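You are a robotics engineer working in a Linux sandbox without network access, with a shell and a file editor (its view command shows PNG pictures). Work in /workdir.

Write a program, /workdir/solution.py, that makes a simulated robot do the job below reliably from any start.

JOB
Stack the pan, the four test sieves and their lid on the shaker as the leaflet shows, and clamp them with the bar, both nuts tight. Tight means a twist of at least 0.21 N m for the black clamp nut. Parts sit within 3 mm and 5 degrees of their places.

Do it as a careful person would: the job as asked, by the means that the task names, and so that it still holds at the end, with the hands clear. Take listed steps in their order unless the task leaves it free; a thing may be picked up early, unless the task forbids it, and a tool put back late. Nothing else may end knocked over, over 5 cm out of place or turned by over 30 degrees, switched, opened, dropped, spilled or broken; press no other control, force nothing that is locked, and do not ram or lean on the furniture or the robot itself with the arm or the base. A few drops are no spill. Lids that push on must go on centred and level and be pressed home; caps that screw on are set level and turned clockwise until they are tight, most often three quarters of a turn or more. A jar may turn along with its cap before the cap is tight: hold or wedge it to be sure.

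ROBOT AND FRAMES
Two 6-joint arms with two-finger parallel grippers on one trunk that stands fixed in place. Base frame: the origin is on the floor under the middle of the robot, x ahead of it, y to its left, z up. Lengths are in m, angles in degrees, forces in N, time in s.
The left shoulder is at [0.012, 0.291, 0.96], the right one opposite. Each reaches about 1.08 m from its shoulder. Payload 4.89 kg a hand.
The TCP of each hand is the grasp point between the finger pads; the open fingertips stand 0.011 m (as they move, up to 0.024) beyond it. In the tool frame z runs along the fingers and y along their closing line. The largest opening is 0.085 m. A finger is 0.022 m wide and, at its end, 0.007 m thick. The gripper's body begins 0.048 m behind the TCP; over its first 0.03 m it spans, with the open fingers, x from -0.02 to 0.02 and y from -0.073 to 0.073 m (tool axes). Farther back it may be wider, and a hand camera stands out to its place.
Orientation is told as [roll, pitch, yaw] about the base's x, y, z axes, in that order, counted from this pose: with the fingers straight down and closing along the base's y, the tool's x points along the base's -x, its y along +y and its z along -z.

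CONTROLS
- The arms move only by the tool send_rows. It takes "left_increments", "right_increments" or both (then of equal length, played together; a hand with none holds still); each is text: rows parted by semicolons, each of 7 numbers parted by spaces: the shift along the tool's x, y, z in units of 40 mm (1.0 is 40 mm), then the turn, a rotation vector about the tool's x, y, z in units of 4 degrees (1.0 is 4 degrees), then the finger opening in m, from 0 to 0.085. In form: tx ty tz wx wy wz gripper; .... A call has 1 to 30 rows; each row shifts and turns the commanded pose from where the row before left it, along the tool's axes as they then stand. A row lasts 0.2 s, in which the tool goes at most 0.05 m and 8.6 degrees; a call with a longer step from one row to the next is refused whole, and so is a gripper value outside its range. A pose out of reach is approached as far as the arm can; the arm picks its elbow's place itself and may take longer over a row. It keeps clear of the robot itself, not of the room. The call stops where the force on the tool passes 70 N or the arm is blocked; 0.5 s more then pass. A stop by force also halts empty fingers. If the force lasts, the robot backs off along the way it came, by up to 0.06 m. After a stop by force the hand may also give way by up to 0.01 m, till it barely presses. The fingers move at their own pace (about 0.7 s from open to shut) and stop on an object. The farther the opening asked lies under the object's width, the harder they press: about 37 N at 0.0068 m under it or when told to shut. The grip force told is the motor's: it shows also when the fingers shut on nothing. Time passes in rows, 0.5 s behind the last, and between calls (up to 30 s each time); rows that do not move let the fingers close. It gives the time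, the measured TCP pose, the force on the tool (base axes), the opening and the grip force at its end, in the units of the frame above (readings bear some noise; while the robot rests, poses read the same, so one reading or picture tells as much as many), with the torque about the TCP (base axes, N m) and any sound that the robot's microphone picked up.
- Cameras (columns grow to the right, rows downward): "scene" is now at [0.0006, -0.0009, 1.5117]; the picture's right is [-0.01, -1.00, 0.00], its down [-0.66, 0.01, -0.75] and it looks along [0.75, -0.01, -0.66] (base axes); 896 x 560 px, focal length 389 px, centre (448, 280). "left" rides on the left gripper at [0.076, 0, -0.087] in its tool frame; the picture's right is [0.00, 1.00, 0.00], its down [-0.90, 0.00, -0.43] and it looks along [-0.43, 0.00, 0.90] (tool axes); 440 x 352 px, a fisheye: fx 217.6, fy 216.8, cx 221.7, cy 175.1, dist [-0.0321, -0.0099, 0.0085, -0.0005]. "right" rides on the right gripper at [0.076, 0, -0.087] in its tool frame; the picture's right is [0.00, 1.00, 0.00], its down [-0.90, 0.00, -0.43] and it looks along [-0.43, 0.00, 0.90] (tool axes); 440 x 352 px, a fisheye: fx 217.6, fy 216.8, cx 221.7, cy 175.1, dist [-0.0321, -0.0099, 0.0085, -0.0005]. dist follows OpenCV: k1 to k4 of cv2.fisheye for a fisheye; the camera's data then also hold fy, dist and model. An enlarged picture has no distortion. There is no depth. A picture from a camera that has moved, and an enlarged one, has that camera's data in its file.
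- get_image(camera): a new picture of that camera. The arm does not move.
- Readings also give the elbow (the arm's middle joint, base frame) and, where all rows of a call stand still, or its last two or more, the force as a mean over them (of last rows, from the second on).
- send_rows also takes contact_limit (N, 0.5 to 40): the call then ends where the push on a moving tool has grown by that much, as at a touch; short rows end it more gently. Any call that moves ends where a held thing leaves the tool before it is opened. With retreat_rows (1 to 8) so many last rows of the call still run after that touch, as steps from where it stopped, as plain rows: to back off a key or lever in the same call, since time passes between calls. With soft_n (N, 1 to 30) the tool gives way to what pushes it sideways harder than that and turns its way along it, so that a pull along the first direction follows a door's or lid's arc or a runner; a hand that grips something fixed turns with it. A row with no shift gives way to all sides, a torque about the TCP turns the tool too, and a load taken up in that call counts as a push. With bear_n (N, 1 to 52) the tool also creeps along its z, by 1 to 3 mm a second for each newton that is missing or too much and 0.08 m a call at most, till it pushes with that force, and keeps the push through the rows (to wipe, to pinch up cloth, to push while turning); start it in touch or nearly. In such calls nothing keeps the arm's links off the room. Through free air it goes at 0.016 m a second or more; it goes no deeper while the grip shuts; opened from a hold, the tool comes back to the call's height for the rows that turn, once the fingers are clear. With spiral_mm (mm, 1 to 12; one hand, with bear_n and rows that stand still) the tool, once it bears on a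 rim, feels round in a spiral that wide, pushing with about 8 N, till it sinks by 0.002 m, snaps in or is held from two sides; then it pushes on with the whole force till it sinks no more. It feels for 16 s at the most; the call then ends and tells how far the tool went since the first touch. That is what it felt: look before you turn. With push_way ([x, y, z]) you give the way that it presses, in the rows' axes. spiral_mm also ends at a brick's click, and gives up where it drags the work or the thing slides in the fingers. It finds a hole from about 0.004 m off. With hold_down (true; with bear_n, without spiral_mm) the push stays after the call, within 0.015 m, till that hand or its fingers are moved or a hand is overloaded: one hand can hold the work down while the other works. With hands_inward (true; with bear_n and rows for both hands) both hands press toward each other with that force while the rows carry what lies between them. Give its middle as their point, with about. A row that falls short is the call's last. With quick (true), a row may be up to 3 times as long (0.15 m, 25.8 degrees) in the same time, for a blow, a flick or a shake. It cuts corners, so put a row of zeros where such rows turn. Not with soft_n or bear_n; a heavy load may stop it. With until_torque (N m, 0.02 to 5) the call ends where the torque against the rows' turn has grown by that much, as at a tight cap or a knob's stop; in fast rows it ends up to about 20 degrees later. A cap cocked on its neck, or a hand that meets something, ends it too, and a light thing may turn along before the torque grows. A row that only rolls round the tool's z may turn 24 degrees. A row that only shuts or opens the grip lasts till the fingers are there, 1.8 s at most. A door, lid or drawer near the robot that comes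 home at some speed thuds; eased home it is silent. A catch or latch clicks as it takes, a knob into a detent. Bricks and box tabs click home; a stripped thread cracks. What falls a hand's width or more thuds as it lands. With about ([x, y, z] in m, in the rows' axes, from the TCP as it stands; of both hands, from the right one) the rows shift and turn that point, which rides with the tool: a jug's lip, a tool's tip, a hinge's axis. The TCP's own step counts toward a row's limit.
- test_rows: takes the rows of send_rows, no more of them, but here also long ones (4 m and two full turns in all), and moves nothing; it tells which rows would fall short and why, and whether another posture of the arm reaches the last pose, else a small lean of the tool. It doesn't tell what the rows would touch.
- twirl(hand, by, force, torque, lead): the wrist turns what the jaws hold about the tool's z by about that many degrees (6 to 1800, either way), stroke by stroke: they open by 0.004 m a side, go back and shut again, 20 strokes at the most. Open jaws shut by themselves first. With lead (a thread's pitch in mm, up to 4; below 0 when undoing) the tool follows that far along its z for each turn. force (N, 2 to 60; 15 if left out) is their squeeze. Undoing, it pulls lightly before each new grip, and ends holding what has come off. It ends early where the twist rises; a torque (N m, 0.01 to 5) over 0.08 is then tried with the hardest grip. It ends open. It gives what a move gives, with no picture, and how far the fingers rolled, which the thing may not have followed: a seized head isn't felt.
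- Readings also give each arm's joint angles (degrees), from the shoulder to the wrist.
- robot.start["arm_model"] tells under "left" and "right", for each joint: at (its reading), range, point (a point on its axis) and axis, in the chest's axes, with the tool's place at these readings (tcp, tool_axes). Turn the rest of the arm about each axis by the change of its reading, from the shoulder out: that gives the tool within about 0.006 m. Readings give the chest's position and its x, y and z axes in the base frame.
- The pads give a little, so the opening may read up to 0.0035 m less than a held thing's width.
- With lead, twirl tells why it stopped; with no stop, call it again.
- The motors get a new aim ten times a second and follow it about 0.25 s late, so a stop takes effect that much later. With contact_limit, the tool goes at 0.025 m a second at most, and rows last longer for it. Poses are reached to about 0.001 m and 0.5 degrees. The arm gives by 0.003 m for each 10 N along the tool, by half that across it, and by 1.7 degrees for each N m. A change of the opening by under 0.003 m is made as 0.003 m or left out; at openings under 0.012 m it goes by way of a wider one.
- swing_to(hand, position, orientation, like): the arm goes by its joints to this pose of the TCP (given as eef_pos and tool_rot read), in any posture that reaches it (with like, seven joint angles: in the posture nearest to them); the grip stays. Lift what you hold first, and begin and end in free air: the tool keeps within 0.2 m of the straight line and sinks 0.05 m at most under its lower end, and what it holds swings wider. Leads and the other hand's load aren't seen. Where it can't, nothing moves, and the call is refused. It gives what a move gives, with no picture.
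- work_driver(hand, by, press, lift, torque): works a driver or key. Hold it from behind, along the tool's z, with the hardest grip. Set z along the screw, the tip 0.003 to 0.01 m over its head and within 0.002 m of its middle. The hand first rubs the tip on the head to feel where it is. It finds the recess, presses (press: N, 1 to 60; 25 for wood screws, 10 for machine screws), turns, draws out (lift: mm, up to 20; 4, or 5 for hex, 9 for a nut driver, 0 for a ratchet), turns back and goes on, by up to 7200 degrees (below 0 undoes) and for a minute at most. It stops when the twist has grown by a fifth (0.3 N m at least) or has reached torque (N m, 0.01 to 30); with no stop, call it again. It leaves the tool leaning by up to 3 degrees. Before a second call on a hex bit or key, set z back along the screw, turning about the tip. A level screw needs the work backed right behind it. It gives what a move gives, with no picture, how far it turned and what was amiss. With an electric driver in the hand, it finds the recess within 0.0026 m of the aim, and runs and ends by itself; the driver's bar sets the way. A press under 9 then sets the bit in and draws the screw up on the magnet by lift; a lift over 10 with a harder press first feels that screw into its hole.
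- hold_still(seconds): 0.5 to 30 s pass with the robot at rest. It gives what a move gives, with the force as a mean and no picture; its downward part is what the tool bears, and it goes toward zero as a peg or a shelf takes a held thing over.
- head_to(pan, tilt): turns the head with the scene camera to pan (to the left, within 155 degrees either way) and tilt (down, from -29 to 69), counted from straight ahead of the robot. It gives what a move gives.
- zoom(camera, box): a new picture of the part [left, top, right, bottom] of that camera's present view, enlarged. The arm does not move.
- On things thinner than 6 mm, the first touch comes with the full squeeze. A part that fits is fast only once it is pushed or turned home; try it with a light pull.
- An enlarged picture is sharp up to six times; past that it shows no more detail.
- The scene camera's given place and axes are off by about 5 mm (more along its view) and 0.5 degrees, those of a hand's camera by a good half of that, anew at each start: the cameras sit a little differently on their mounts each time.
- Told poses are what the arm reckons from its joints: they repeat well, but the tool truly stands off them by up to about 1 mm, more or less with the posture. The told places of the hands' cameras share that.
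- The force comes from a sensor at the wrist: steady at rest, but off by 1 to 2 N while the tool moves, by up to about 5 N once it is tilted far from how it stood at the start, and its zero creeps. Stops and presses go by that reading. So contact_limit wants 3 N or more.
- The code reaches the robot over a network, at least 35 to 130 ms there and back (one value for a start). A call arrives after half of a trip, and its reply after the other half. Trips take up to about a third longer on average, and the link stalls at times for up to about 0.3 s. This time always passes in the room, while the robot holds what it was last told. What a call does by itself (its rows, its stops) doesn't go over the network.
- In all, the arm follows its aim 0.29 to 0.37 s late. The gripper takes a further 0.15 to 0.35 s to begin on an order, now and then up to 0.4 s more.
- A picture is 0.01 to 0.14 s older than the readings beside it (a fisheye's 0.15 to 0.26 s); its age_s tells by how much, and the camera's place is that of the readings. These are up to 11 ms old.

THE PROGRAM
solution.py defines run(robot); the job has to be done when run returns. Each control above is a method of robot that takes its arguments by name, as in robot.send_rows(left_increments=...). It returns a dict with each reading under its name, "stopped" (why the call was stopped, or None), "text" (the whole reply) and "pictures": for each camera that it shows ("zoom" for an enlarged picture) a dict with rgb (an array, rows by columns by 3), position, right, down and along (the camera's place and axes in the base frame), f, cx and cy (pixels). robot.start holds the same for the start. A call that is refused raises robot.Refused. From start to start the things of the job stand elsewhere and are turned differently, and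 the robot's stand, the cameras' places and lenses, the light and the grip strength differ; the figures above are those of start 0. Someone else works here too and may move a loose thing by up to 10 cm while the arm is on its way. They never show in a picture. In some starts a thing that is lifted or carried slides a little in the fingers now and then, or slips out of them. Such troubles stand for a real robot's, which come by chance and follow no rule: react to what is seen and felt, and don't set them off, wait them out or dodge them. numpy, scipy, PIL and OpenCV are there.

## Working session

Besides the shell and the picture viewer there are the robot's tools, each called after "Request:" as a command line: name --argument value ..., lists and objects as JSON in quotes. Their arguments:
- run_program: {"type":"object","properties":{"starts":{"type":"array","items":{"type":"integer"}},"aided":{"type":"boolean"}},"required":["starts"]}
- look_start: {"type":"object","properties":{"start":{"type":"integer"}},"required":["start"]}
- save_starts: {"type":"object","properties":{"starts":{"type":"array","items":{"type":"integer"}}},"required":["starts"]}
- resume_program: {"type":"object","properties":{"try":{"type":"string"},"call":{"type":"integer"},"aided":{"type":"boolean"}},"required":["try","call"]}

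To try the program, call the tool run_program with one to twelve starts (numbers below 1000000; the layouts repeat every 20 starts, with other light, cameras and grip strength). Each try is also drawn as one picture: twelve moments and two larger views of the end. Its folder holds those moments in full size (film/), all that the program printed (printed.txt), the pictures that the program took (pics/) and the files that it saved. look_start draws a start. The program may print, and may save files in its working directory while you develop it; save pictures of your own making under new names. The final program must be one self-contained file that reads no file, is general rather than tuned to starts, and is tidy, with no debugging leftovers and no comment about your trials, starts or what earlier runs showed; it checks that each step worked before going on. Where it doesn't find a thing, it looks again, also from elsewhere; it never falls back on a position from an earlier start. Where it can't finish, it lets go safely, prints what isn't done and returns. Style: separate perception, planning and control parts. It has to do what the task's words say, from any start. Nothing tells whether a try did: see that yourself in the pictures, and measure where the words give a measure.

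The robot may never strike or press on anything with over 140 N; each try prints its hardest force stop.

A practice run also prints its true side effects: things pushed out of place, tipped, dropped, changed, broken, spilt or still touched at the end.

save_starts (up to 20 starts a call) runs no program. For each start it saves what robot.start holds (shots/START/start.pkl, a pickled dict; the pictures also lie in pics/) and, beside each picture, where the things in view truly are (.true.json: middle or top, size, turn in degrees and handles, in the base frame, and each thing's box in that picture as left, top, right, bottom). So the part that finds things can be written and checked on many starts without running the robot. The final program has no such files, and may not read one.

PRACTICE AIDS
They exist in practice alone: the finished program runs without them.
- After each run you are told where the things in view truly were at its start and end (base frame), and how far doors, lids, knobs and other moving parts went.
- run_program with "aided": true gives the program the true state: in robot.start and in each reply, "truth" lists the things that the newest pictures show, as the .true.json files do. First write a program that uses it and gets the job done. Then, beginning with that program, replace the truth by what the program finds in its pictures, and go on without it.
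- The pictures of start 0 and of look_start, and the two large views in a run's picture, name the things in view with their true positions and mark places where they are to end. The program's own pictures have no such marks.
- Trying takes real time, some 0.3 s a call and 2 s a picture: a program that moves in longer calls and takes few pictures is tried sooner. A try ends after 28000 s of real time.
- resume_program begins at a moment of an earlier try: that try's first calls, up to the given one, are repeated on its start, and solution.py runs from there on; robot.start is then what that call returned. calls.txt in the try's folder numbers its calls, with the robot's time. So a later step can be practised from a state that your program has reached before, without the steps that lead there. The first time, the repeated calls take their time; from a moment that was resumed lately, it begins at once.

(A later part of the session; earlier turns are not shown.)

```bash
cd /workdir; for s in 100 101 103 104; do echo == $s; grep -E "DROP|LANDED|SHIFT|leanfit|nutfit|PRINT" runs/042_start$s/log.txt | cut -c1-260; done
```

```text
== 100
DROP 40 pan 6 [ 0.7268 -0.0947  0.8659]
PRINT 40 ; trying again
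LANDED 45 pan [0.775, -0.068, 0.781] tilt 35 [0.725, 0.836]
  leanfit 46 rin at [ 0.7831 -0.0701  0.7704] d [-7.6 -2.9 -1. ] lean 18.8 sup 0.35 err [  8.1  -2.1 -65.6] tilt 35
  leanfit 49 rin at [ 0.7565 -0.08    0.8086] d [ 4.1  1.7 -1.9] lean 35.0 sup 0.39 err [-18.5 -12.  -27.4] tilt 35
  leanfit 56 rin at [ 0.7721 -0.0715  0.7787] d [2.6 0.5 7.4] lean 16.8 sup 0.44 err [ -2.9  -3.5 -57.3] tilt 35
  leanfit 59 rin at [ 0.7466 -0.086   0.8155] d [5.1 1.4 0.6] lean 40.3 sup 0.46 err [-28.4 -18.  -20.5] tilt 35
  leanfit 73 rin at [0.677  0.3022 0.7837] d [ 3.9 -1.7 -0.4] lean 34.3 sup 0.45 err [-18.    0.2  11.7] tilt 0
  leanfit 78 rin at [0.9221 0.302  0.7747] d [  8.   -1.3 -10.3] lean 5.3 sup 0.59 err [-4.9 -3.   2.7] tilt 0
  leanfit 88 rin at [ 0.8482 -0.3415  0.7735] d [  2.7   5.1 -11.4] lean 0.3 sup 0.75 err [-0.8 -2.5  1.5] tilt 0
  leanfit 98 rin at [0.933  0.4425 0.7786] d [10.5 -7.3 -5.7] lean 6.8 sup 0.59 err [-10.    1.5   6.6] tilt 0
PRINT 98 the pan is nowhere to be seen; trying again
  leanfit 105 rin at [ 0.7642 -0.0494  0.8145] d [ 3.  -3.6  4.1] lean 29.8 sup 0.47 err [-10.8  18.6 -21.5] tilt 35
  leanfit 112 rin at [ 0.7726 -0.0718  0.7778] d [1.6 1.7 6.4] lean 16.2 sup 0.44 err [ -2.4  -3.8 -58.2] tilt 35
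  leanfit 115 rin at [ 0.7658 -0.076   0.7943] d [ 1.6  0.5 -0.1] lean 35.6 sup 0.70 err [ -9.2  -8.  -41.7] tilt 35
DROP 147 blue 6 [0.8259 0.3168 0.8513]
PRINT 147 ; trying again
LANDED 152 blue [0.861, 0.285, 0.774] tilt 25 [0.735, 0.814]
  leanfit 155 rin at [0.8532 0.2809 0.7891] d [-8.1 -4.9  4.9] lean 26.1 sup 0.83 err [ -7.8  -4.1 -24.9] tilt 25
DROP 190 green 2 [ 0.7857 -0.2913  0.8377]
PRINT 190 ; trying again
LANDED 195 green [0.828, -0.297, 0.756] tilt 0 [0.74, 0.772]
  leanfit 196 rin at [ 0.8261 -0.2985  0.7729] d [ 1.3 -0.5  1.6] lean 0.2 sup 0.74 err [-1.9 -1.5  0.9] tilt 0
DROP 230 yellow 3 [0.678  0.2687 0.8547]
PRINT 230 ; trying again
LANDED 235 yellow [0.716, 0.226, 0.763] tilt 8 [0.736, 0.789]
  leanfit 236 rin at [0.7132 0.2244 0.7791] d [-8.   1.4  7.8] lean 8.0 sup 0.84 err [-2.8 -1.6 -9.9] tilt 8
DROP 267 red 6 [0.794  0.2613 0.8934]
PRINT 267 ; trying again
LANDED 272 red [0.821, 0.231, 0.756] tilt 0 [0.74, 0.772]
  leanfit 273 rin at [0.8205 0.2292 0.7722] d [ 1.8 -0.2  0.9] lean 0.1 sup 0.89 err [-0.5 -1.8  0.2] tilt 0
DROP 304 lid 7 [ 0.9386 -0.1701  0.9998]
PRINT 304 ; trying again
LANDED 309 lid [0.939, -0.167, 0.757] tilt 0 [0.74, 0.774]
  leanfit 310 lid at [ 0.9389 -0.1688  0.7478] d [ 2.2  0.2 -1.5] lean 0.2 sup 0.63 err [-0.1 -1.8 -2.2] tilt 0
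PRINT 319 the lid has slipped out of the fingers; trying again
  leanfit 325 lid at [ 0.9342 -0.1634  0.7475] d [ 1.6  0.6 -1.9] lean 0.2 sup 0.67 err [ 0.2 -1.4 -2.5] tilt 0
PRINT 336 the right hand did not get there: stopped in row 5 (right hand): the held thing left the tool; the commanded pose is now the measured one; trying again
  leanfit 342 lid at [ 0.9188 -0.1634  0.7478] d [ 1.1 -0.2 -1.5] lean 0.3 sup 0.63 err [-0.2 -1.4 -2.2] tilt 0
DROP 374 bar 6 [0.7703 0.0596 0.9461]
PRINT 374 ; trying again
LANDED 379 bar [0.747, 0.054, 0.745] tilt 180 [0.74, 0.75]
  leanfit 384 bar at [0.746  0.0527 0.7496] d [  2.9  -5.2 -12.7] lean 0.9 sup 0.87 err [-1.  -1.3 -0.4] tilt 180
SHIFT left cost 3.0 [0.7407 0.0535 0.7697] [ -0. -35. -11.] [ 0.7009 -0.1425  0.7697] [ -0. -35. -11.]
  leanfit 395 bar at [ 0.7084 -0.14    0.7507] d [  5.4   0.9 -11.7] lean 0.6 sup 0.80 
DROP 434 nut left 2 [0.7607 0.2073 0.8534]
PRINT 434 ; trying again
LANDED 439 nut fallen [0.615, 0.159, 0.748] tilt 180 [0.74, 0.757]
  nutfit 440 at [0.6141 0.1586 0.7399] lean 179.4 bearing 107 sup 0.63 (array([-0.9, -0.5,  0.4]), 180)
SHIFT left cost 0.0 [0.6181 0.1649 0.7675] [   0.  -38. -112.] [0.7432 0.2867 0.7638] [  0.  52. -97.]
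  nutfit 456 at [0.7503 0.3151 0.7541] lean 89.7 bearing 83 sup 0.55 (array([ 0.3, -2.4, -1.9]), 90)
SHIFT left cost 0.0 [0.7504 0.3228 0.7662] [  0. -38. -97.] [0.756  0.3166 0.7638] [-0. 52. 37.]
  nutfit 473 at [0.7471 0.3082 0.757 ] lean 0.2 bearing 32 sup 0.74 (array([-0.9, -1.8,  0.5]), 0)
DROP 504 nut right 2 [ 0.6799 -0.0814  0.8464]
PRINT 504 ; trying again
LANDED 509 nut fallen [0.678, -0.079, 0.748] tilt 0 [0.74, 0.757]
  nutfit 510 at [ 0.6772 -0.0808  0.757 ] lean 0.4 bearing -179 sup 0.74 (array([-0.8, -1.8,  0.6]), 0)
PRINT 530 the nut left is not tight; the nut right is not tight
== 101
PRINT 33 the pan is not where it was; trying again
  leanfit 39 rin at [ 0.8012 -0.1655  0.7731] d [1.7 1.  1.3] lean 0.2 sup 0.89 err [1.2 1.5 1.1] tilt 0
DROP 51 pan 3 [ 0.6991 -0.1435  0.8561]
PRINT 51 ; trying again
LANDED 57 pan [0.749, -0.13, 0.764] tilt 11 [0.737, 0.792]
  leanfit 58 rin at [ 0.7528 -0.1303  0.7811] d [-0.3 -2.1  9.3] lean 10.7 sup 0.77 err [  3.8  -0.3 -10.9] tilt 11
DROP 93 blue 4 [0.828  0.368  0.8434]
PRINT 93 ; trying again
LANDED 98 blue [0.874, 0.362, 0.756] tilt 0 [0.74, 0.772]
  leanfit 99 rin at [0.8745 0.3635 0.7729] d [ 1.8 -0.3  1.1] lean 0.3 sup 0.84 err [0.5 1.5 0.9] tilt 0
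DROP 133 green 2 [ 0.8189 -0.3003  0.836 ]
PRINT 133 ; trying again
LANDED 138 green [0.859, -0.297, 0.756] tilt 0 [0.74, 0.772]
  leanfit 139 rin at [ 0.8601 -0.2962  0.7727] d [ 1.9 -0.5  0.9] lean 0.1 sup 0.83 err [1.1 0.8 0.7] tilt 0
DROP 173 yellow 3 [0.6745 0.3635 0.8494]
PRINT 173 ; trying again
LANDED 178 yellow [0.716, 0.334, 0.756] tilt 0 [0.74, 0.772]
  leanfit 179 rin at [0.717  0.336  0.7729] d [ 2.7 -0.5  1.1] lean 0.3 sup 0.86 err [1.  2.  0.9] tilt 0
DROP 212 red 7 [0.7898 0.2188 0.9266]
PRINT 212 ; trying again
  leanfit 226 rin at [0.9757 0.2661 0.7654] d [ 5.2  0.6 -6.3] lean 0.8 sup 0.53 
PRINT 230 the red is not where it was; trying again
  leanfit 235 rin at [0.9755 0.2663 0.7658] d [ 3.8 -0.3 -6. ] lean 0.3 sup 0.52 
PRINT 240 the red is not where it was expected; trying again
  leanfit 245 rin at [0.976  0.2662 0.7656] d [ 4.5 -0.6 -6.2] lean 0.9 sup 0.53 
PRINT 250 the red is not where it was expected; trying again
  leanfit 255 rin at [0.9758 0.2661 0.7657] d [ 3.8 -0.7 -6.1] lean 0.8 sup 0.53 
PRINT 259 the red is not where it was; trying again
PRINT 261 Giving up: 5 attempts have failed
PRINT 262 the red is not in place; the lid is not in place; the bar is not in place; the nut left is not in place; the nut right is not in place; the nut left is not tight; the nut right is not tight
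== 103
DROP 40 pan 2 [ 0.6925 -0.1595  0.8537]
PRINT 40 ; trying again
LANDED 46 pan [0.732, -0.16, 0.756] tilt 0 [0.74, 0.772]
  leanfit 47 rin at [ 0.7318 -0.1596  0.7721] d [2.7 0.1 0.6] lean 0.3 sup 0.92 err [-0.2  0.4  0.1] tilt 0
PRINT 57 the pan has slipped out of the fingers; trying again
  leanfit 64 rin at [ 0.7321 -0.1587  0.7722] d [2.  0.9 0.7] lean 0.3 sup 0.90 err [0.1 0.3 0.2] tilt 0
DROP 95 blue 4 [0.8283 0.3357 0.8435]
PRINT 95 ; trying again
LANDED 100 blue [0.882, 0.347, 0.774] tilt 24 [0.733, 0.814]
  leanfit 101 rin at [0.8969 0.3568 0.7715] d [ 0.8  9.5 -0. ] lean 25.8 sup 0.51 err [ 14.9   9.8 -42.5] tilt 24
  leanfit 106 rin at [0.8818 0.3534 0.7888] d [-1.2  0.4  1.7] lean 24.6 sup 0.65 err [ -0.2   6.4 -25.2] tilt 24
DROP 138 green 3 [ 0.7889 -0.2296  0.8441]
PRINT 138 ; trying again
LANDED 143 green [0.834, -0.248, 0.756] tilt 0 [0.74, 0.772]
  leanfit 144 rin at [ 0.8335 -0.2484  0.7724] d [ 1.7 -0.4  0.9] lean 0.2 sup 0.81 err [-0.5 -0.4  0.4] tilt 0
DROP 180 yellow 5 [0.7125 0.2672 0.8858]
PRINT 180 ; trying again
LANDED 185 yellow [0.768, 0.246, 0.756] tilt 0 [0.74, 0.772]
  leanfit 186 rin at [0.7682 0.2464 0.7727] d [2.5 0.2 1.2] lean 0.2 sup 0.87 err [0.2 0.4 0.7] tilt 0
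PRINT 197 the left hand did not get there: stopped in row 4 (left hand): the held thing left the tool; the commanded pose is now the measured one; trying again
  leanfit 203 rin at [0.7407 0.2946 0.7723] d [3.  1.7 0.8] lean 0.1 sup 0.84 err [-0.3 -0.4  0.3] tilt 0
DROP 233 red 5 [0.725  0.3098 0.8938]
PRINT 233 ; trying again
LANDED 238 red [0.75, 0.281, 0.756] tilt 0 [0.74, 0.772]
  leanfit 239 rin at [0.7503 0.2809 0.7723] d [1.8 0.2 0.8] lean 0.2 sup 0.80 err [ 0.3 -0.1  0.3] tilt 0
DROP 270 lid 6 [ 0.976  -0.0795  0.9767]
PRINT 270 ; trying again
LANDED 275 lid [0.996, -0.079, 0.778] tilt 29 [0.733, 0.823]
  leanfit 276 lid at [ 1.0007 -0.076   0.7648] d [-22.4  -3.5  15.3] lean 30.3 sup 0.41 err [  4.7   3.  -34.2] tilt 29
  leanfit 279 lid at [ 0.9953 -0.0772  0.7694] d [ 2.6  0.5 -1.8] lean 29.4 sup 0.56 err [ -0.7   1.8 -29.6] tilt 29
  leanfit 286 lid at [ 0.9954 -0.0769  0.7691] d [-18.6  -0.4  19.6] lean 29.4 sup 0.53 err [ -0.6   2.1 -29.9] tilt 29
  leanfit 289 lid at [ 0.9943 -0.0776  0.7699] d [ 1.7  0.3 -1.5] lean 29.3 sup 0.56 err [ -1.7   1.4 -29.1] tilt 29
  leanfit 292 lid at [ 1.0149 -0.0658  0.7446] d [-1.6  4.7 -4.9] lean 27.9 sup 0.42 err [ 18.9  13.2 -54.4] tilt 29
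  leanfit 295 lid at [ 0.9638 -0.0985  0.803 ] d [ 3.6  3.3 -1.5] lean 29.6 sup 0.42 err [-32.2 -19.5   4. ] tilt 29
  leanfit 298 lid at [ 0.6469 -0.0509  0.7488] d [-5.6 -7.4 -0.7] lean 21.7 sup 0.16 err [-349.1   28.1  -50.2] tilt 29
  leanfit 314 lid at [0.7319 0.1071 0.7524] d [ 1.4 -6.9  2.9] lean 25.4 sup 0.27 err [-264.1  186.1  -46.6] tilt 29
PRINT 330 the lid is nowhere to be seen; trying again
  leanfit 343 lid at [ 0.9956 -0.0768  0.7688] d [-18.4   1.2  19.3] lean 29.3 sup 0.53 err [ -0.4   2.2 -30.2] tilt 29
  leanfit 346 lid at [ 0.9943 -0.0775  0.7701] d [ 1.1  0.3 -0.8] lean 29.3 sup 0.55 err [ -1.7   1.5 -28.9] tilt 29
  leanfit 355 lid at [ 1.0083 -0.0694  0.7525] d [-8.2  2.6  3. ] lean 28.2 sup 0.47 err [ 12.3   9.6 -46.5] tilt 29
  leanfit 358 lid at [ 0.9713 -0.094   0.7956] d [ 6.5  4.8 -1.9] lean 28.3 sup 0.44 err [-24.7 -15.   -3.4] tilt 29
  leanfit 362 lid at [0.7289 0.1089 0.7542] d [-1.6 -5.1  4.7] lean 27.5 sup 0.28 err [-267.1  187.9  -44.8] tilt 29
  leanfit 368 lid at [ 0.6538 -0.0514  0.7475] d [-0.2 -7.9 -2. ] lean 18.0 sup 0.17 err [-342.2   27.6  -51.5] tilt 29
  leanfit 389 lid at [ 0.8968 -0.6128  0.7463] d [-3.2 -5.8 -3.2] lean 25.9 sup 0.20 err [ -99.2 -533.8  -52.7] tilt 29
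PRINT 391 the lid is nowhere to be seen; trying again
  leanfit 405 lid at [ 0.994  -0.0768  0.7686] d [-20.    1.2  19.1] lean 27.6 sup 0.42 err [ -2.    2.2 -30.4] tilt 29
  leanfit 408 lid at [ 0.9943 -0.0777  0.7702] d [ 1.3  0.3 -1. ] lean 29.3 sup 0.56 err [ -1.7   1.3 -28.8] tilt 29
  leanfit 417 lid at [ 1.0149 -0.0663  0.745 ] d [-1.6  5.7 -4.5] lean 28.0 sup 0.46 err [ 18.9  12.7 -54. ] tilt 29
  leanfit 420 lid at [ 0.9618 -0.0938  0.8062] d [-0.1  6.5  4.4] lean 26.8 sup 0.39 err [-34.2 -14.8   7.2] tilt 29
  leanfit 424 lid at [0.7347 0.1019 0.7526] d [ 2.7 -7.6  3.1] lean 29.7 sup 0.23 err [-261.3  180.9  -46.4] tilt 29
  leanfit 430 lid at [ 0.6535 -0.0454  0.7508] d [ 1.  -1.9  1.2] lean 17.4 sup 0.16 err [-342.5   33.6  -48.2] tilt 29
  leanfit 451 lid at [ 0.9057 -0.6041  0.7512] d [-0.3  1.4  1.6] lean 30.1 sup 0.15 err [ -90.3 -525.1  -47.8] tilt 29
PRINT 453 the lid is nowhere to be seen; trying again
  leanfit 459 lid at [ 0.8748 -0.1278  0.7499] d [-8.7 -3.8  0.4] lean 23.5 sup 0.21 err [-121.2  -48.8  -49.1] tilt 29
  leanfit 468 lid at [ 0.9992 -0.0753  0.7636] d [-14.8   2.7  14.1] lean 26.9 sup 0.44 err [  3.2   3.7 -35.4] tilt 29
  leanfit 471 lid at [ 0.9942 -0.0772  0.7702] d [ 1.5  1.4 -1. ] lean 29.3 sup 0.54 err [ -1.8   1.8 -28.8] tilt 29
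  leanfit 480 lid at [ 1.0135 -0.0654  0.7556] d [-4.5  3.6  6.1] lean 21.9 sup 0.34 err [ 17.5  13.6 -43.4] tilt 29
  leanfit 483 lid at [ 0.965  -0.098   0.8023] d [ 2.5  2.  -1.6] lean 29.4 sup 0.44 err [-31.  -19.    3.3] tilt 29
  leanfit 487 lid at [0.7265 0.1104 0.7582] d [-7.  -2.1  8.7] lean 25.7 sup 0.24 err [-269.5  189.4  -40.8] tilt 29
  leanfit 493 lid at [ 0.6478 -0.0413  0.7504] d [-4.7  2.2  0.9] lean 23.7 sup 0.16 err [-348.2   37.7  -48.6] tilt 29
  leanfit 499 lid at [1.0218 0.3781 0.7538] d [ 2.3 -5.4  4.3] lean 26.5 sup 0.13 err [ 25.8 457.1 -45.2] tilt 29
PRINT 516 the lid is nowhere to be seen; trying again
PRINT 518 Giving up: 5 attempts have failed
PRINT 519 the lid is not in place; the bar is not in place; the nut left is not in place; the nut right is not in place; the nut left is not tight; the nut right is not tight
== 104
DROP 40 pan 5 [ 0.708  -0.0975  0.8621]
PRINT 40 ; trying again
LANDED 46 pan [0.741, -0.087, 0.756] tilt 0 [0.74, 0.772]
  leanfit 47 rin at [ 0.7405 -0.0881  0.7728] d [3.1 1.3 1.4] lean 0.3 sup 0.88 err [-0.5 -1.1  0.8] tilt 0
DROP 78 blue 5 [0.8276 0.3449 0.8465]
PRINT 78 ; trying again
LANDED 83 blue [0.84, 0.362, 0.773] tilt 23 [0.731, 0.816]
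  leanfit 84 rin at [0.8445 0.3708 0.7755] d [-1.9  7.   4.1] lean 20.3 sup 0.52 err [  4.5   8.8 -40.5] tilt 23
DROP 119 green 2 [ 0.8563 -0.2846  0.8366]
PRINT 119 ; trying again
LANDED 124 green [0.894, -0.279, 0.756] tilt 0 [0.74, 0.772]
  leanfit 125 rin at [ 0.8934 -0.2802  0.7726] d [1.4 0.3 1.1] lean 0.2 sup 0.75 err [-0.6 -1.2  0.6] tilt 0
DROP 159 yellow 4 [0.7014 0.2707 0.8793]
PRINT 159 ; trying again
LANDED 164 yellow [0.736, 0.253, 0.756] tilt 0 [0.74, 0.772]
  leanfit 165 rin at [0.7349 0.2523 0.7723] d [2.4 0.7 0.9] lean 0.1 sup 0.91 err [-1.1 -0.7  0.3] tilt 0
DROP 195 red 3 [0.8243 0.2928 0.8734]
PRINT 195 ; trying again
LANDED 200 red [0.857, 0.275, 0.756] tilt 0 [0.74, 0.772]
  leanfit 201 rin at [0.8564 0.2738 0.7725] d [1.7 0.6 1. ] lean 0.1 sup 0.87 err [-0.6 -1.2  0.5] tilt 0
DROP 232 lid 6 [ 0.9418 -0.1564  0.9779]
PRINT 232 ; trying again
LANDED 237 lid [0.948, -0.156, 0.757] tilt 0 [0.74, 0.774]
  leanfit 238 lid at [ 0.949  -0.1564  0.7473] d [ 2.4 -0.3 -2.1] lean 0.2 sup 0.64 err [ 1.  -0.4 -2.7] tilt 0
DROP 273 bar 6 [0.769  0.0623 0.9467]
PRINT 273 ; trying again
LANDED 278 bar [0.706, 0.046, 0.758] tilt 180 [0.753, 0.763]
  leanfit 283 bar at [0.7062 0.045  0.7618] d [-0.2 -0.3 -0.6] lean 1.0 sup 0.84 err [ 0.2 -1.  -1.2] tilt 180
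DROP 317 nut left 5 [0.7284 0.1718 0.8957]
PRINT 317 ; trying again
LANDED 322 nut fallen [0.674, -0.139, 0.748] tilt 0 [0.74, 0.757]
  leanfit 325 nut at [0.6731 0.102  0.8594] d [ 2.2 -2.9 -1.4] lean 16.4 sup 0.18 err [ -0.9 241.  102.4] tilt 0
  nutfit 332 at [1.0301 0.2542 0.7548] lean 92.8 bearing 75 sup 0.33 (array([354. , 384.9,   7.3]), 0)
  leanfit 335 nut at [1.0364 0.2601 0.7562] d [-1.5  0.4 -3.9] lean 25.1 sup 0.19 err [362.4 399.1  -0.8] tilt 0
  leanfit 340 nut at [0.6309 0.1792 0.8593] d [ 1.  -0.6 -2.2] lean 34.3 sup 0.24 err [-43.1 318.2 102.3] tilt 0
  nutfit 343 at [1.0487 0.3152 0.7573] lean 90.1 bearing -98 sup 0.26 (array([376. , 462.6,   9.3]), 0)
  leanfit 346 nut at [1.0507 0.3065 0.7579] d [ 1.2 -4.  -2.6] lean 41.2 sup 0.24 err [376.7 445.5   0.9] tilt 0
  nutfit 349 at [0.896  0.7081 0.7556] lean 92.6 bearing 167 sup 0.16 (array([230.3, 845.2,   8. ]), 0)
  leanfit 352 nut at [0.7229 0.6837 0.7808] d [ 5.  -1.7 -0.5] lean 44.6 sup 0.17 err [ 48.9 822.7  23.8] tilt 0
  nutfit 356 at [ 0.6909 -0.0053  0.7552] lean 90.1 bearing -160 sup 0.22 (array([ 25. , 136.6,   7.2]), 0)
  leanfit 359 nut at [ 0.6741 -0.1401  0.757 ] d [ 6.1  5.5 -6.5] lean 0.3 sup 0.75 err [ 0.1 -1.1  0. ] tilt 0
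  nutfit 363 at [1.0479 0.3044 0.7565] lean 82.1 bearing -114 sup 0.35 (array([377.2, 451.2,   7.3]), 0)
  leanfit 366 nut at [1.0048 0.4485 0.8385] d [ 1.3  1.6 -3. ] lean 9.6 sup 0.40 err [330.8 587.5  81.5] tilt 0
  nutfit 370 at [ 0.7332 -0.0098  0.756 ] lean 92.7 bearing -163 sup 0.30 (array([ 67.4, 131.6,   8.4]), 0)
  nutfit 375 at [ 0.8879 -0.6223  0.7551] lean 88.6 bearing -120 sup 0.32 (array([ 218.2, -476. ,    6.9]), 0)
  leanfit 378 nut at [ 0.6153 -0.6029  0.7662] d [3.3 1.4 1.4] lean 37.3 sup 0.12 err [ -58.7 -463.9    9.2] tilt 0
  nutfit 381 at [ 0.7369 -0.6081  0.754 ] lean 90.2 bearing 163 sup 0.46 (array([  71. , -471.6,    6. ]), 0)
PRINT 385 the nut left is nowhere to be seen; trying again
  leanfit 393 nut at [0.7941 0.0252 0.8729] d [1.2 3.2 2.2] lean 47.2 sup 0.19 err [120.1 164.2 115.9] tilt 0
  nutfit 400 at [1.0412 0.3163 0.7547] lean 96.8 bearing -88 sup 0.30 (array([366.8, 463.7,   7.7]), 0)
  leanfit 403 nut at [1.0467 0.3086 0.7622] d [ 2.4  0.7 -1.1] lean 27.5 sup 0.27 err [372.7 447.6   5.2] tilt 0
  nutfit 406 at [1.0499 0.3091 0.7554] lean 97.6 bearing -86 sup 0.33 (array([375.4, 456.5,   8.5]), 0)
  leanfit 409 nut at [1.0474 0.2597 0.7604] d [6.4 0.6 0.9] lean 18.9 sup 0.22 err [373.4 398.7   3.4] tilt 0
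  nutfit 413 at [ 0.7326 -0.0088  0.7548] lean 92.7 bearing -163 sup 0.30 (array([ 66.7, 132.7,   7.2]), 0)
  leanfit 421 nut at [0.6346 0.1748 0.856 ] d [-0.8  0.9  5.1] lean 13.3 sup 0.24 err [-39.4 313.8  99. ] tilt 0
  nutfit 425 at [0.7044 0.0043 0.7557] lean 92.4 bearing 15 sup 0.20 (array([ 22.2, 141.1,   8.1]), 0)
  leanfit 428 nut at [ 0.6741 -0.1401  0.7572] d [ 5.9  5.7 -6.3] lean 0.2 sup 0.74 err [ 0.1 -1.1  0.2] tilt 0
  nutfit 432 at [1.0464 0.3125 0.7545] lean 87.0 bearing 83 sup 0.26 (array([371.4, 443.1,   6.1]), 0)
  leanfit 435 nut at [1.0046 0.448  0.8385] d [-1.7  2.4 -0.3] lean 9.4 sup 0.41 err [330.6 587.   81.5] tilt 0
  nutfit 439 at [ 0.7372 -0.6077  0.754 ] lean 90.2 bearing 163 sup 0.46 (array([  71.4, -471.2,    6.1]), 0)
  nutfit 447 at [0.7361 0.707  0.7537] lean 90.5 bearing -179 sup 0.20 (array([ 70.6, 846.2,   5.8]), 0)
  leanfit 450 nut at [0.7216 0.6895 0.7805] d [-0.5 -0.3  4.8] lean 32.9 sup 0.14 err [ 47.6 828.5  23.5] tilt 0
  nutfit 454 at [ 0.893  -0.6115  0.7553] lean 91.1 bearing 59 sup 0.43 (array([ 214.7, -479.9,    7.4]), 0)
  leanfit 459 nut at [ 0.6157 -0.6042  0.7639] d [3.1 2.9 3.5] lean 32.2 sup 0.11 err [ -58.3 -465.2    6.9] tilt 0
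PRINT 459 the nut left is nowhere to be seen; trying again
  leanfit 467 nut at [0.7933 0.0235 0.8698] d [-0.7  2.2  0.1] lean 36.6 sup 0.15 err [119.3 162.5 112.8] tilt 0
  nutfit 474 at [1.0483 0.3084 0.755 ] lean 96.3 bearing -89 sup 0.34 (array([374.2, 455.8,   7.9]), 0)
  leanfit 477 nut at [1.0462 0.3054 0.7626] d [-2.3 -3.   2.1] lean 38.5 sup 0.25 err [372.2 444.4   5.6] tilt 0
  nutfit 480 at [1.0329 0.255  0.7546] lean 89.9 bearing 81 sup 0.36 (array([357.5, 385.6,   6.6]), 0)
  leanfit 483 nut at [1.0479 0.3057 0.7612] d [-0.9 -3.9 -0. ] lean 38.8 sup 0.23 err [373.9 444.7   4.2] tilt 0
  nutfit 487 at [ 0.7327 -0.009   0.7553] lean 93.2 bearing -163 sup 0.29 (array([ 66.9, 132.5,   7.8]), 0)
  leanfit 495 nut at [0.6351 0.1769 0.8563] d [ 2.6 -1.1 -2.4] lean 18.0 sup 0.25 err [-38.9 315.9  99.3] tilt 0
  nutfit 499 at [ 0.6915 -0.0063  0.7545] lean 92.1 bearing -164 sup 0.27 (array([ 25.7, 135. ,   6.8]), 0)
  leanfit 502 nut at [ 0.6741 -0.1401  0.757 ] d [ 6.1  6.2 -6.6] lean 0.4 sup 0.75 err [ 0.1 -1.1 -0. ] tilt 0
  nutfit 506 at [1.0483 0.3006 0.756 ] lean 88.9 bearing -101 sup 0.25 (array([375.9, 447.9,   7.9]), 0)
  leanfit 509 nut at [1.0041 0.4484 0.8392] d [-0.6  2.  -1.4] lean 9.5 sup 0.41 err [330.1 587.4  82.2] tilt 0
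  nutfit 513 at [ 0.7377 -0.6076  0.7544] lean 90.3 bearing 163 sup 0.46 (array([  71.8, -471.1,    6.4]), 0)
  leanfit 523 nut at [0.7197 0.6832 0.7791] d [ 0.  -4.4  0.6] lean 25.4 sup 0.15 err [ 45.7 822.2  22.1] tilt 0
  nutfit 527 at [ 0.8974 -0.614   0.7557] lean 91.2 bearing 59 sup 0.42 (array([ 219. , -482.3,    7.8]), 0)
  leanfit 532 nut at [ 0.6157 -0.6044  0.7612] d [3.2 2.5 0.7] lean 36.1 sup 0.12 err [ -58.3 -465.4    4.2] tilt 0
PRINT 532 the nut left is nowhere to be seen; trying again
  leanfit 540 nut at [0.7927 0.0205 0.8699] d [-2.3  1.6  4.9] lean 31.0 sup 0.16 err [118.7 159.5 112.9] tilt 0
  nutfit 547 at [1.0356 0.2614 0.7552] lean 92.0 bearing 77 sup 0.30 (array([359.7, 392.2,   7.5]), 0)
  leanfit 550 nut at [1.0417 0.3056 0.766 ] d [ 1.  -2.1 -2.5] lean 26.2 sup 0.20 err [367.7 444.6   9. ] tilt 0
  nutfit 553 at [1.0486 0.3076 0.7559] lean 93.1 bearing -97 sup 0.24 (array([375.5, 455. ,   8.3]), 0)
  leanfit 556 nut at [1.0484 0.3065 0.7608] d [-0.9 -3.3  0.1] lean 30.2 sup 0.25 err [374.4 445.5   3.8] tilt 0
  nutfit 560 at [ 0.7328 -0.0088  0.7553] lean 92.6 bearing -163 sup 0.29 (array([ 67. , 132.6,   7.7]), 0)
  leanfit 568 nut at [0.6329 0.177  0.8565] d [-1.1  1.4  4.8] lean 18.0 sup 0.25 err [-41.1 316.   99.5] tilt 0
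  nutfit 572 at [ 0.7034 -0.0028  0.7558] lean 93.9 bearing -68 sup 0.18 (array([ 26.2, 144.1,   8.4]), 0)
  leanfit 575 nut at [ 0.6741 -0.1402  0.7573] d [ 6.1  4.7 -6. ] lean 0.3 sup 0.75 err [ 0.1 -1.2  0.3] tilt 0
  nutfit 579 at [1.0512 0.3123 0.7549] lean 93.1 bearing 79 sup 0.27 (array([375.7, 443. ,   7.3]), 0)
  leanfit 582 nut at [1.0062 0.4477 0.8369] d [ 1.4  1.4 -3.2] lean 14.2 sup 0.38 err [332.2 586.7  79.9] tilt 0
  nutfit 586 at [ 0.7369 -0.6081  0.7538] lean 90.2 bearing 163 sup 0.45 (array([  71. , -471.7,    5.8]), 0)
  nutfit 594 at [0.735  0.6954 0.7559] lean 94.8 bearing -98 sup 0.16 (array([ 62.2, 842.8,   8.6]), 0)
  leanfit 597 nut at [0.7279 0.6945 0.7739] d [ 2.2  2.8 -0.1] lean 26.8 sup 0.20 err [ 53.9 833.5  16.9] tilt 0
  nutfit 601 at [ 0.8879 -0.609   0.7554] lean 91.5 bearing 60 sup 0.42 (array([ 209.6, -477.3,    7.6]), 0)
  leanfit 606 nut at [ 0.6109 -0.6047  0.7617] d [-0.9  3.   0.4] lean 53.4 sup 0.10 err [ -63.1 -465.7    4.7] tilt 0
PRINT 606 the nut left is nowhere to be seen; trying again
PRINT 608 Giving up: 5 attempts have failed
PRINT 609 the nut left is not in place; the nut right is not in place; the nut left is not tight; the nut right is not tight
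```

View /workdir/runs/042_start101/film.png

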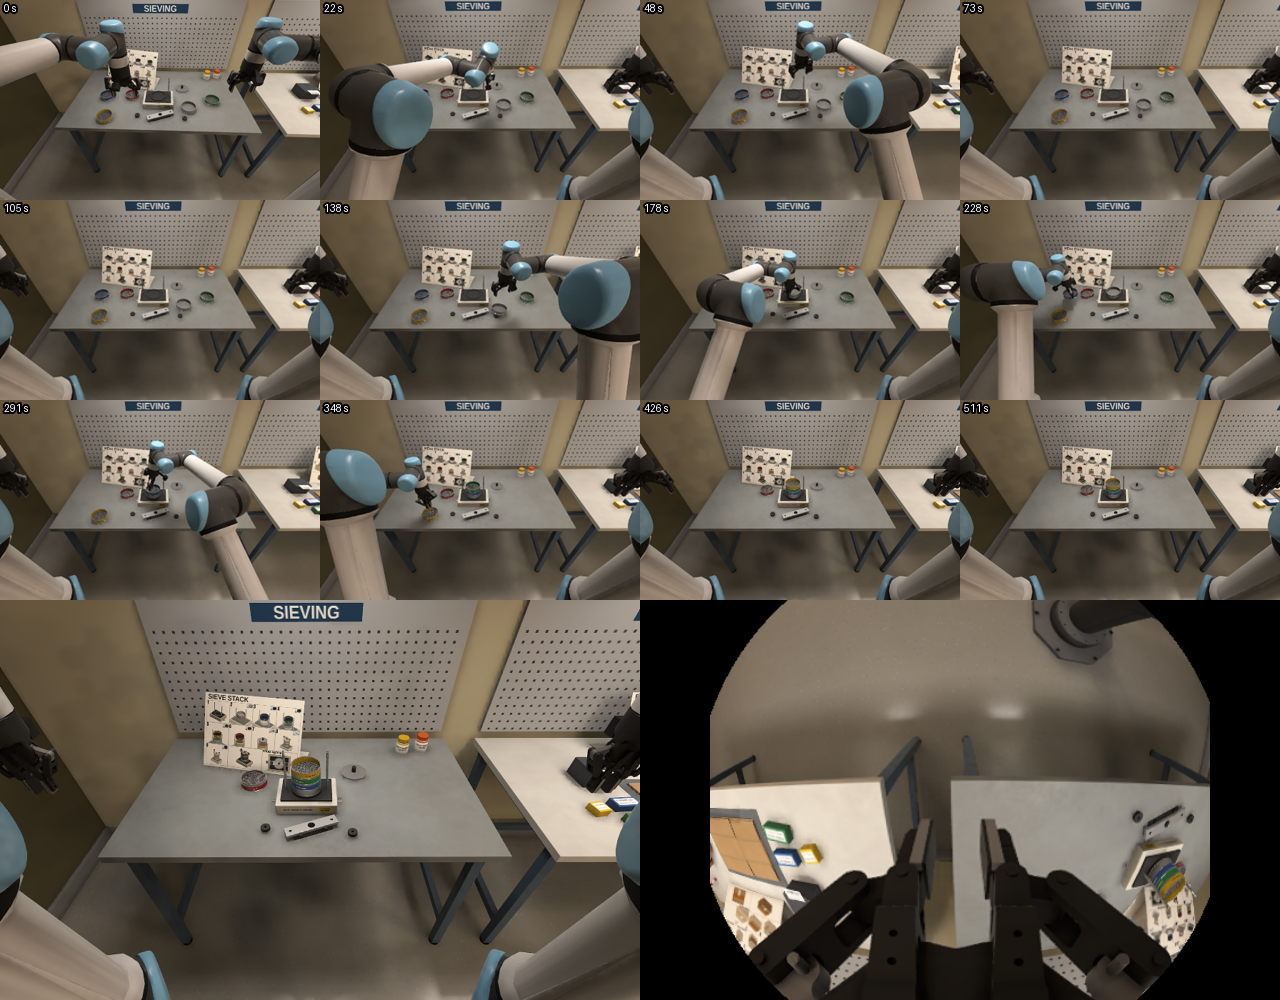

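```bash
cd /workdir; sed -n 1,60p runs/042_start101/log.txt | cut -c1-220; echo; grep -n -A14 "leanfit 279" runs/042_start103/log.txt | cut -c1-220; cat dev/dbg.py | head -120
```

```text
== find_shaker from call 0
 #2 5.0 send l n16  [0.4993, 0.5802, 1.1196] [0.0, 0.0, 0.0] F [0.3, -0.2, 0.2] T [0.03, 0.07, 0.01] w 0.0853 0.1 
   aim [ 0.7 -0.2  0.4] [0. 0. 0.] 
 #3 8.1 send r n12  [0.4996, -0.58, 1.1199] [0.1, 0.0, 0.0] F [0.7, 0.3, 0.6] T [-0.04, 0.09, -0.01] w 0.0853 0.0 
   aim [0.4 0.  0.1] [-0.1  0.   0. ] 
  find 6 shaker [0.8575 0.046  0.7925] -0 like 1.06
== calibrate from call 6
 #7 16.7 send l n22  [0.8291, 0.0497, 1.0431] [0.0, 15.0, 80.2] F [-0.3, -1.0, -0.2] T [0.14, -0.02, -0.01] w 0.0853 0.1 
   aim [-0.2  0.4  0.3] [ 0.  -0.  -0.2] 
  find 8 shaker [0.8745 0.0495 0.7925] -0 like 0.71
 #10 22.0 send l n17  [0.7339, -0.0011, 0.9862] [0.2, -24.9, 19.9] F [1.2, 1.9, -0.5] T [-0.24, 0.19, -0.1] w 0.0853 0.0 
   aim [ 0.7 -0.3 -0.3] [-0.1 -0.2  0. ] 
 #12 25.4 send l n13  [0.7875, 0.1005, 1.0186] [0.2, -10.4, -30.1] F [-0.1, 0.2, -0.2] T [-0.01, 0.03, 0.0] w 0.0853 0.0 
   aim [-0.9 -0.2  0.2] [0.  0.4 0.1] 
 #14 28.8 send l n13  [0.8741, 0.177, 1.0024] [-0.2, -18.0, -90.2] F [-0.4, -1.2, -0.5] T [0.14, -0.02, 0.03] w 0.0853 0.1 
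   aim [0.4 0.4 0.4] [-0.  -0.2  0.3] 
  fit 15 sha at [0.8763 0.0514 0.7923] d [ 1.8  1.9 -0.2] [ 0.   0.  -0.3] lean 0.0 sup 0.72 [ 0.82  0.85 -6.07] [-0.0124 -0.2567  0.4225] 
 #16 34.9 send l n21  [0.4987, 0.579, 1.1204] [0.1, 0.0, 0.1] F [0.2, -0.2, 0.2] T [0.02, 0.06, -0.02] w 0.0853 0.2 
   aim [ 1.3  1.  -0.4] [-0.1 -0.  -0.1] 
 #17 40.4 send r n24  [0.7968, 0.0148, 1.0419] [-0.1, 15.0, -80.2] F [0.7, -0.1, 0.4] T [0.01, 0.08, 0.05] w 0.0853 0.1 
   aim [ 0.4 -0.2  1.2] [ 0.  -0.1  0.2] 
 #19 44.8 send r n18  [0.7362, 0.1019, 0.9857] [-0.3, -25.0, -19.9] F [-0.2, -1.0, -1.1] T [0.09, -0.07, 0.06] w 0.0853 0.1 
   aim [ 0.2  0.4 -0. ] [ 0.3 -0.1  0. ] 
 #21 48.2 send r n13  [0.7884, 0.0006, 1.0181] [-0.1, -10.3, 30.3] F [0.7, 0.2, 0.7] T [-0.04, 0.12, 0.01] w 0.0853 0.1 
   aim [-0.   0.   0.5] [-0.1  0.3 -0.3] 
 #23 51.5 send r n13  [0.8761, -0.076, 1.0025] [0.1, -18.2, 89.8] F [0.2, -0.7, 0.5] T [0.1, 0.0, 0.04] w 0.0853 0.1 
   aim [ 0.2 -0.5  0.1] [-0.2 -0.1  0.2] 
  fit 24 sha at [0.8735 0.0509 0.7926] d [-2.8 -0.5  0.4] [0.  0.  0.7] lean 0.0 sup 0.77 [1.81 2.07 1.58] [-0.1942  0.2026  0.0459] 
== survey from call 24
 #25 57.9 send r n23  [0.4987, -0.5811, 1.1208] [0.1, 0.1, -0.1] F [0.6, 0.7, 0.5] T [-0.09, 0.09, 0.0] w 0.0853 0.3 
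   aim [-1.5  0.6 -0.4] [-0.1 -0.1  0.1] 
  find 28 bar [0.724  0.034  0.7628] 21 like 1.08
  find 28 blue [0.9085 0.442  0.7718] -0 like 1.29
  find 28 green [ 0.8785 -0.3395  0.7718] -0 like 1.36
  find 28 yellow [0.6955 0.397  0.7718] -0 like 1.48
  find 28 red [0.9235 0.2515 0.7718] -0 like 1.44
  find 28 lid [ 1.0345 -0.134   0.7498] -0 like 0.99
  find 28 pan [ 0.7705 -0.158   0.7718] -0 like 0.82
  find 28 nut left [0.7225 0.187  0.7568] -0 like 1.09
  find 28 nut right [ 0.706  -0.1295  0.7568] -0 like 1.06
== install pan from call 29
PLAN pan left cost 0.76 tool [  0.  -5. -75.] [  0.  -5. -75.]
 #30 80.0 send l n24  [0.8281, 0.0401, 0.8528] [0.1, -5.2, -74.9] F [-0.1, -0.5, -0.2] T [0.05, 0.0, 0.01] w 0.0245 0.1 
   aim [-1.2 -0.5 -0.5] [ 0.2  0.1 -0.1] 
  fit 31 sha at [0.8779 0.0508 0.7914] d [ 1.6 -0.6 -0.9] [0. 0. 0.] lean 0.0 sup 0.81 
 #32 83.2 send l n11  [0.7207, -0.1703, 0.8238] [-0.3, -5.0, -74.9] F [-0.4, -0.1, -0.1] T [0.0, -0.03, 0.0] w 0.0245 0.2 
   aim [ 0.3  0.4 -0.5] [ 0.1 -0.3 -0.1] 
  find 33 pan [ 0.801  -0.1665  0.7718] -0 like 0.58
PRINT 33 the pan is not where it was; trying again
 #34 84.5 send l n1  [0.7208, -0.1702, 0.8238] [-0.3, -5.0, -74.9] F [-0.2, 0.1, -0.2] T [-0.03, 0.0, 0.0] w 0.0245 0.1 
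   aim [-0.1 -0.1  0. ] [0. 0. 0.] 
 #35 86.0 send l n4  [0.7203, -0.17, 0.8536] [-0.3, -5.0, -74.9] F [-0.2, -0.2, -0.2] T [0.02, 0.01, -0.01] w 0.0245 0.0 
   aim [ 0.4 -0.3  0.2] [0. 0. 0.] 
 #36 92.3 send l n28  [0.4998, 0.5798, 1.1215] [0.2, -0.1, -0.3] F [0.0, -0.3, 0.0] T [0.04, 0.03, -0.01] w 0.0245 0.0 
   aim [ 0.2  0.2 -1.5] [-0.2  0.1  0.3] 
 #37 96.6 send r n18  [0.7025, -0.182, 0.9498] [0.1, -5.0, 20.3] F [-0.3, -0.3, 0.6] T [0.03, -0.04, 0.0] w 0.0853 0.1 
   aim [ 0.6 -0.4  0.9] [-0.1 -0.  -0.1] 
  find 38 pan [ 0.7995 -0.1665  0.7718] -0 like 1.01
  leanfit 39 rin at [ 0.8012 -0.1655  0.7731] d [1.7 1.  1.3] lean 0.2 sup 0.89 err [1.2 1.5 1.1] tilt 0
PLAN pan left cost 0.76 tool [  0.  -5. -90.] [  0.  -5. -90.]

494:  leanfit 279 lid at [ 0.9953 -0.0772  0.7694] d [ 2.6  0.5 -1.8] lean 29.4 sup 0.56 err [ -0.7   1.8 -29.6] tilt 29
495- #280 543.5 send r n23  [0.4982, -0.581, 1.118] [0.3, -0.1, 0.2] F [0.2, -0.1, -0.4] T [0.02, 0.02, 0.01] w 0.0851 0.0 
496-   aim [0.4 1.3 2.9] [-0.3  0.1 -0.2] 
497-  find 283 bar [0.6745 0.0595 0.7625] -12 like 0.98
498-  find 283 lid [ 1.0465 -0.0845  0.7495] -0 like 0.64
499-  find 283 nut left [0.7645 0.1825 0.7565] -0 like 1.07
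500-  find 283 nut right [ 0.6565 -0.113   0.7565] -0 like 1.06
501- #284 555.5 send r n23  [0.9101, -0.1319, 0.9296] [0.1, -5.0, 18.5] F [-0.4, 0.0, 0.3] T [0.0, -0.07, -0.02] w 0.0851 0.1 
502-   aim [-1.2  1.4 -0.6] [-0.1 -0.   0.3] 
503-  find 285 lid [ 1.014  -0.0765  0.7495] -0 like 0.65
504-  leanfit 286 lid at [ 0.9954 -0.0769  0.7691] d [-18.6  -0.4  19.6] lean 29.4 sup 0.53 err [ -0.6   2.1 -29.9] tilt 29
505- #287 559.4 send r n5  [0.9094, -0.1308, 0.9289] [-0.4, -4.9, 19.1] F [0.1, -0.2, 0.5] T [0.02, 0.01, -0.02] w 0.0851 0.0 
506-   aim [-0.5  0.3  0.1] [ 0.4  0.  -0.3] 
507-  leaning 288 lid [ 0.9926 -0.0779  0.7714] lean 28 like 1.01
508-  leanfit 289 lid at [ 0.9943 -0.0776  0.7699] d [ 1.7  0.3 -1.5] lean 29.3 sup 0.56 err [ -1.7   1.4 -29.1] tilt 29


import pickle as _pk, time as _time, traceback as _tb, builtins as _bi
from PIL import Image as _Im
np.set_printoptions(precision=4,suppress=True,linewidth=200)
_log=open('log.txt','w');_N=[0];SAVE=True;_SPY=[None]
def say(*a): _bi.print(*[np.round(x,2) if isinstance(x,np.ndarray) and np.abs(x).max()>2 else x for x in a],file=_log,flush=True)
def print(*a): say('PRINT',_N[0],*a);_bi.print(*a)
class Spy:
    def __init__(s,r): s.r=r;s.start=r.start;s.Refused=r.Refused;s.truth=r.start.get('truth');s.last=None;_SPY[0]=s
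    def __getattr__(s,name):
        def call(**kw):
            _N[0]+=1;t=getattr(s.r,name)(**kw)
            if t.get('truth') is not None: s.truth=t['truth']
            if name in('send_rows','hold_still','twirl'):
                h='left' if 'left_increments' in kw else 'right' if 'right_increments' in kw else kw.get('hand',s.last or 'left');s.last=h
                rows=kw.get(h+'_increments','');o={k:v for k,v in kw.items() if 'increments' not in k}
                say(' #%d %.1f %s %s n%d'%(_N[0],t['clock'],name[:4],h[0],len(rows.split(';'))),o or '',t[h+'_eef_pos'],t[h+'_tool_rot'],'F',t[h+'_force'],'T',t[h+'_torque'],'w',t[h+'_width'],t[h+'_grip_force'],
                    ' | '.join(l[:300] for l in t['text'].split('\n') if not l.startswith(('left','right','chest','head','clock'))))
            return t
        return call
def flat(p): return p and (p.position,p.axes)
def keep(view,name,**extra):
    _Im.fromarray(view.picture['rgb']).save(name+'.png')
    _pk.dump(dict(picture={k:v for k,v in view.picture.items() if k!='rgb'},camera=flat(view.camera),hand=flat(view.hand),opening=view.opening,truth=_SPY[0].truth,**extra),open(name+'.pk','wb'))
def near_truth(p,key):
    T=[t for t in _SPY[0].truth or [] if any(k in t['name'] for k in dict(rin=('test sieve','pan'),lid=('lid',),bar=('clamp bar',),nut=('nut',)).get(key,()))]
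    top=lambda t:np.array([*t['centre'][:2],t['foot_top_z'][1]-(.024 if key=='lid' else 0)])
    if not T: return ''
    t=min(T,key=lambda t:np.linalg.norm(top(t)-p.position));return 'err %s tilt %s'%(np.round((p.position-top(t))*1000,1),t.get('tilt'))
_fit=fit_outline;_QUIET=False
def fit_outline(views,outline_from,pose,freedom,*a):
    r=_fit(views,outline_from,pose,freedom,*a)
    if _QUIET: return r
    nm=getattr(outline_from,'__name__','x')[:3]
    say('  fit',_N[0],nm,'at',r.pose.position,'d',np.round((r.pose.position-pose.position)*1000,1),np.round(turn_of(r.pose.axes@pose.axes.T),1),'lean %.1f sup %.2f'%(r.pose.lean,r.support),*((r.mount.position*1000,turn_of(r.mount.axes)) if a else ()),near_truth(r.pose,nm))
    if SAVE:
        for i,v in enumerate(views): keep(v,'v%03d_%s%d'%(_N[0],nm,i),start=flat(pose),fit=flat(r.pose),freedom=freedom)
    return r
_find=Overhead.find
def _f(s,name,height,*a,**k):
    r=_find(s,name,height,*a,**k);say('  find',_N[0],name,r[0].position,'%.0f'%r[0].yaw,'like %.2f'%r[1])
    if SAVE:
        for i,v in enumerate(s.views): keep(v,'v%03d_find%d'%(_N[0],i))
    return r
Overhead.find=_f
_pg=plan_grip
def plan_grip(name,*a,**k):
    g=_pg(name,*a,**k);say('PLAN',name,g.hand,'cost %.2f'%g.cost,'tool',np.round(tool_angles((turned(g.pick_yaw*Z)@g.grasp.axes))),np.round(tool_angles((turned(g.seat_yaw*Z)@g.grasp.axes))));return g
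_ps=plan_strokes
def plan_strokes(*a):
    g=_ps(*a);say('STROKES',g.hand,g.middle,g.half,'cost %.1f'%g.cost,np.round(tool_angles(g.grasp.axes)));return g
_seated=seated
def seated(name,pose,seat):
    r=_seated(name,pose,seat)
    if np.linalg.norm(pose.position-seat.position)<.05: say('SEAT',_N[0],name,np.round(seat.inward(pose.position)*1000,1),'lean %.1f'%pose.lean,r)
    return r
_TW=[];_tw=Spanner.twist.fget
def _twist(s): r=_tw(s);_TW.append(r);return r
Spanner.twist=property(_twist)
_hs=Spanner.hard_stroke
def _hard(s):
    _TW.clear();r=_hs(s);say('HARD',_N[0],np.round(_TW,2),'%.2f'%r);return r
Spanner.hard_stroke=_hard
_de=Job.descent
def _descent(s,name,sp):
    r=_de(s,name,sp);say('DESCENT',_N[0],name,'%.2f'%(r*1000));return r
Job.descent=_descent
_fh=fit_held_part
def _held(view,kind,pose):
    global _QUIET
    _QUIET=True;r=_fh(view,kind,pose);_QUIET=False;nm=OUTLINES[kind].__name__[:3]
    say('  held',_N[0],nm,'at',r.pose.position,'d',np.round((r.pose.position-pose.position)*1000,1),np.round(turn_of(r.pose.axes@pose.axes.T),1),'lean %.1f sup %.2f'%(r.pose.lean,r.support),near_truth(r.pose,nm))
    if SAVE: keep(view,'v%03d_%s0'%(_N[0],nm),start=flat(pose),fit=flat(r.pose),freedom=None)
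    return r
fit_held_part=_held
def _state(s):
    b=s.bench
    return dict(shaker=flat(b.shaker),loose={k:flat(v) for k,v in b.loose.items()},placed={k:flat(v) for k,v in b.placed.items()},cams={c.name:(flat(c.mount),c.bias) for c in (*s.arms.values(),s.scene)},opening={h:a.opening for h,a in s.arms.items()},call=_N[0],arm=s.arm.name,astray=s.astray,thread=b.thread_start)
Job.state=_state
def restored(robot,st):
    pics={}
    for c in('left','right','scene'): pics.update(robot.get_image(camera=c)['pictures'])
    robot.start['pictures']=pics
    j=Job(Spy(robot));b=j.bench;b.shaker=Pose(*st['shaker']);b.loose={k:Pose(*v) for k,v in st['loose'].items()};b.placed={k:Pose(*v) for k,v in st['placed'].items()}
    for h,a in j.arms.items(): a.mount=Pose(*st['cams'][h][0]);a.rebase(st['cams'][h][1]);a.opening=st['opening'][h]
    j.scene.bias=st['cams']['scene'][1];j.arm=j.arms[st['arm']];j.astray=st['astray'];b.thread_start=st.get('thread',{});return j
_att=Job.attempt
def _attempt(s,step,*a):
    say('==',step.__name__,*a,'from call',_N[0])
    if s.bench.shaker: _pk.dump(s.state(),open('state_%03d.pk'%_N[0],'wb'))
    r=_att(s,step,*a)
    if step.__name__=='survey': keep(s.scene.enlarged(np.array([(1.2,y,z) for y in(0.02,.48) for z in(.74,1.02)])),'leaflet')
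    return r
Job.attempt=_attempt
_run=run
def run(robot):
    try: _run(Spy(robot))
    except Exception: say(_tb.format_exc());_bi.print(_tb.format_exc()[-300:])
_fol=Arm.follow
def _follow(s,poses,**o):
    r=_fol(s,poses,**o);say('   aim',np.round((poses[-1].position-s.pose.position)*1000,1),np.round(turn_of(poses[-1].axes@s.pose.axes.T),1),'stop' if r else '');return r
Arm.follow=_follow

_fl=Overhead.find_leaning
def _fl2(s,name,*a):
    r=_fl(s,name,*a);say('  leaning',_N[0],name,r[0].position,'lean %.0f like %.2f'%(r[0].lean,r[1]))
    return r
Overhead.find_leaning=_fl2
_flp=fit_leaning_part
def _flp2(view,kind,pose):
    global _QUIET
    _QUIET=True;r=_flp(view,kind,pose);_QUIET=False;nm=OUTLINES[kind].__name__[:3]
    say('  leanfit',_N[0],nm,'at',r.pose.position,'d',np.round((r.pose.position-pose.position)*1000,1),'lean %.1f sup %.2f'%(r.pose.lean,r.support),near_truth(r.pose,nm))
    if SAVE: keep(view,'v%03d_%s0'%(_N[0],nm),start=flat(pose),fit=flat(r.pose),freedom=None)
    return r
fit_leaning_part=_flp2
_ffn=fit_fallen_nut
def fit_fallen_nut(view,kind,pose):
    global _QUIET
```

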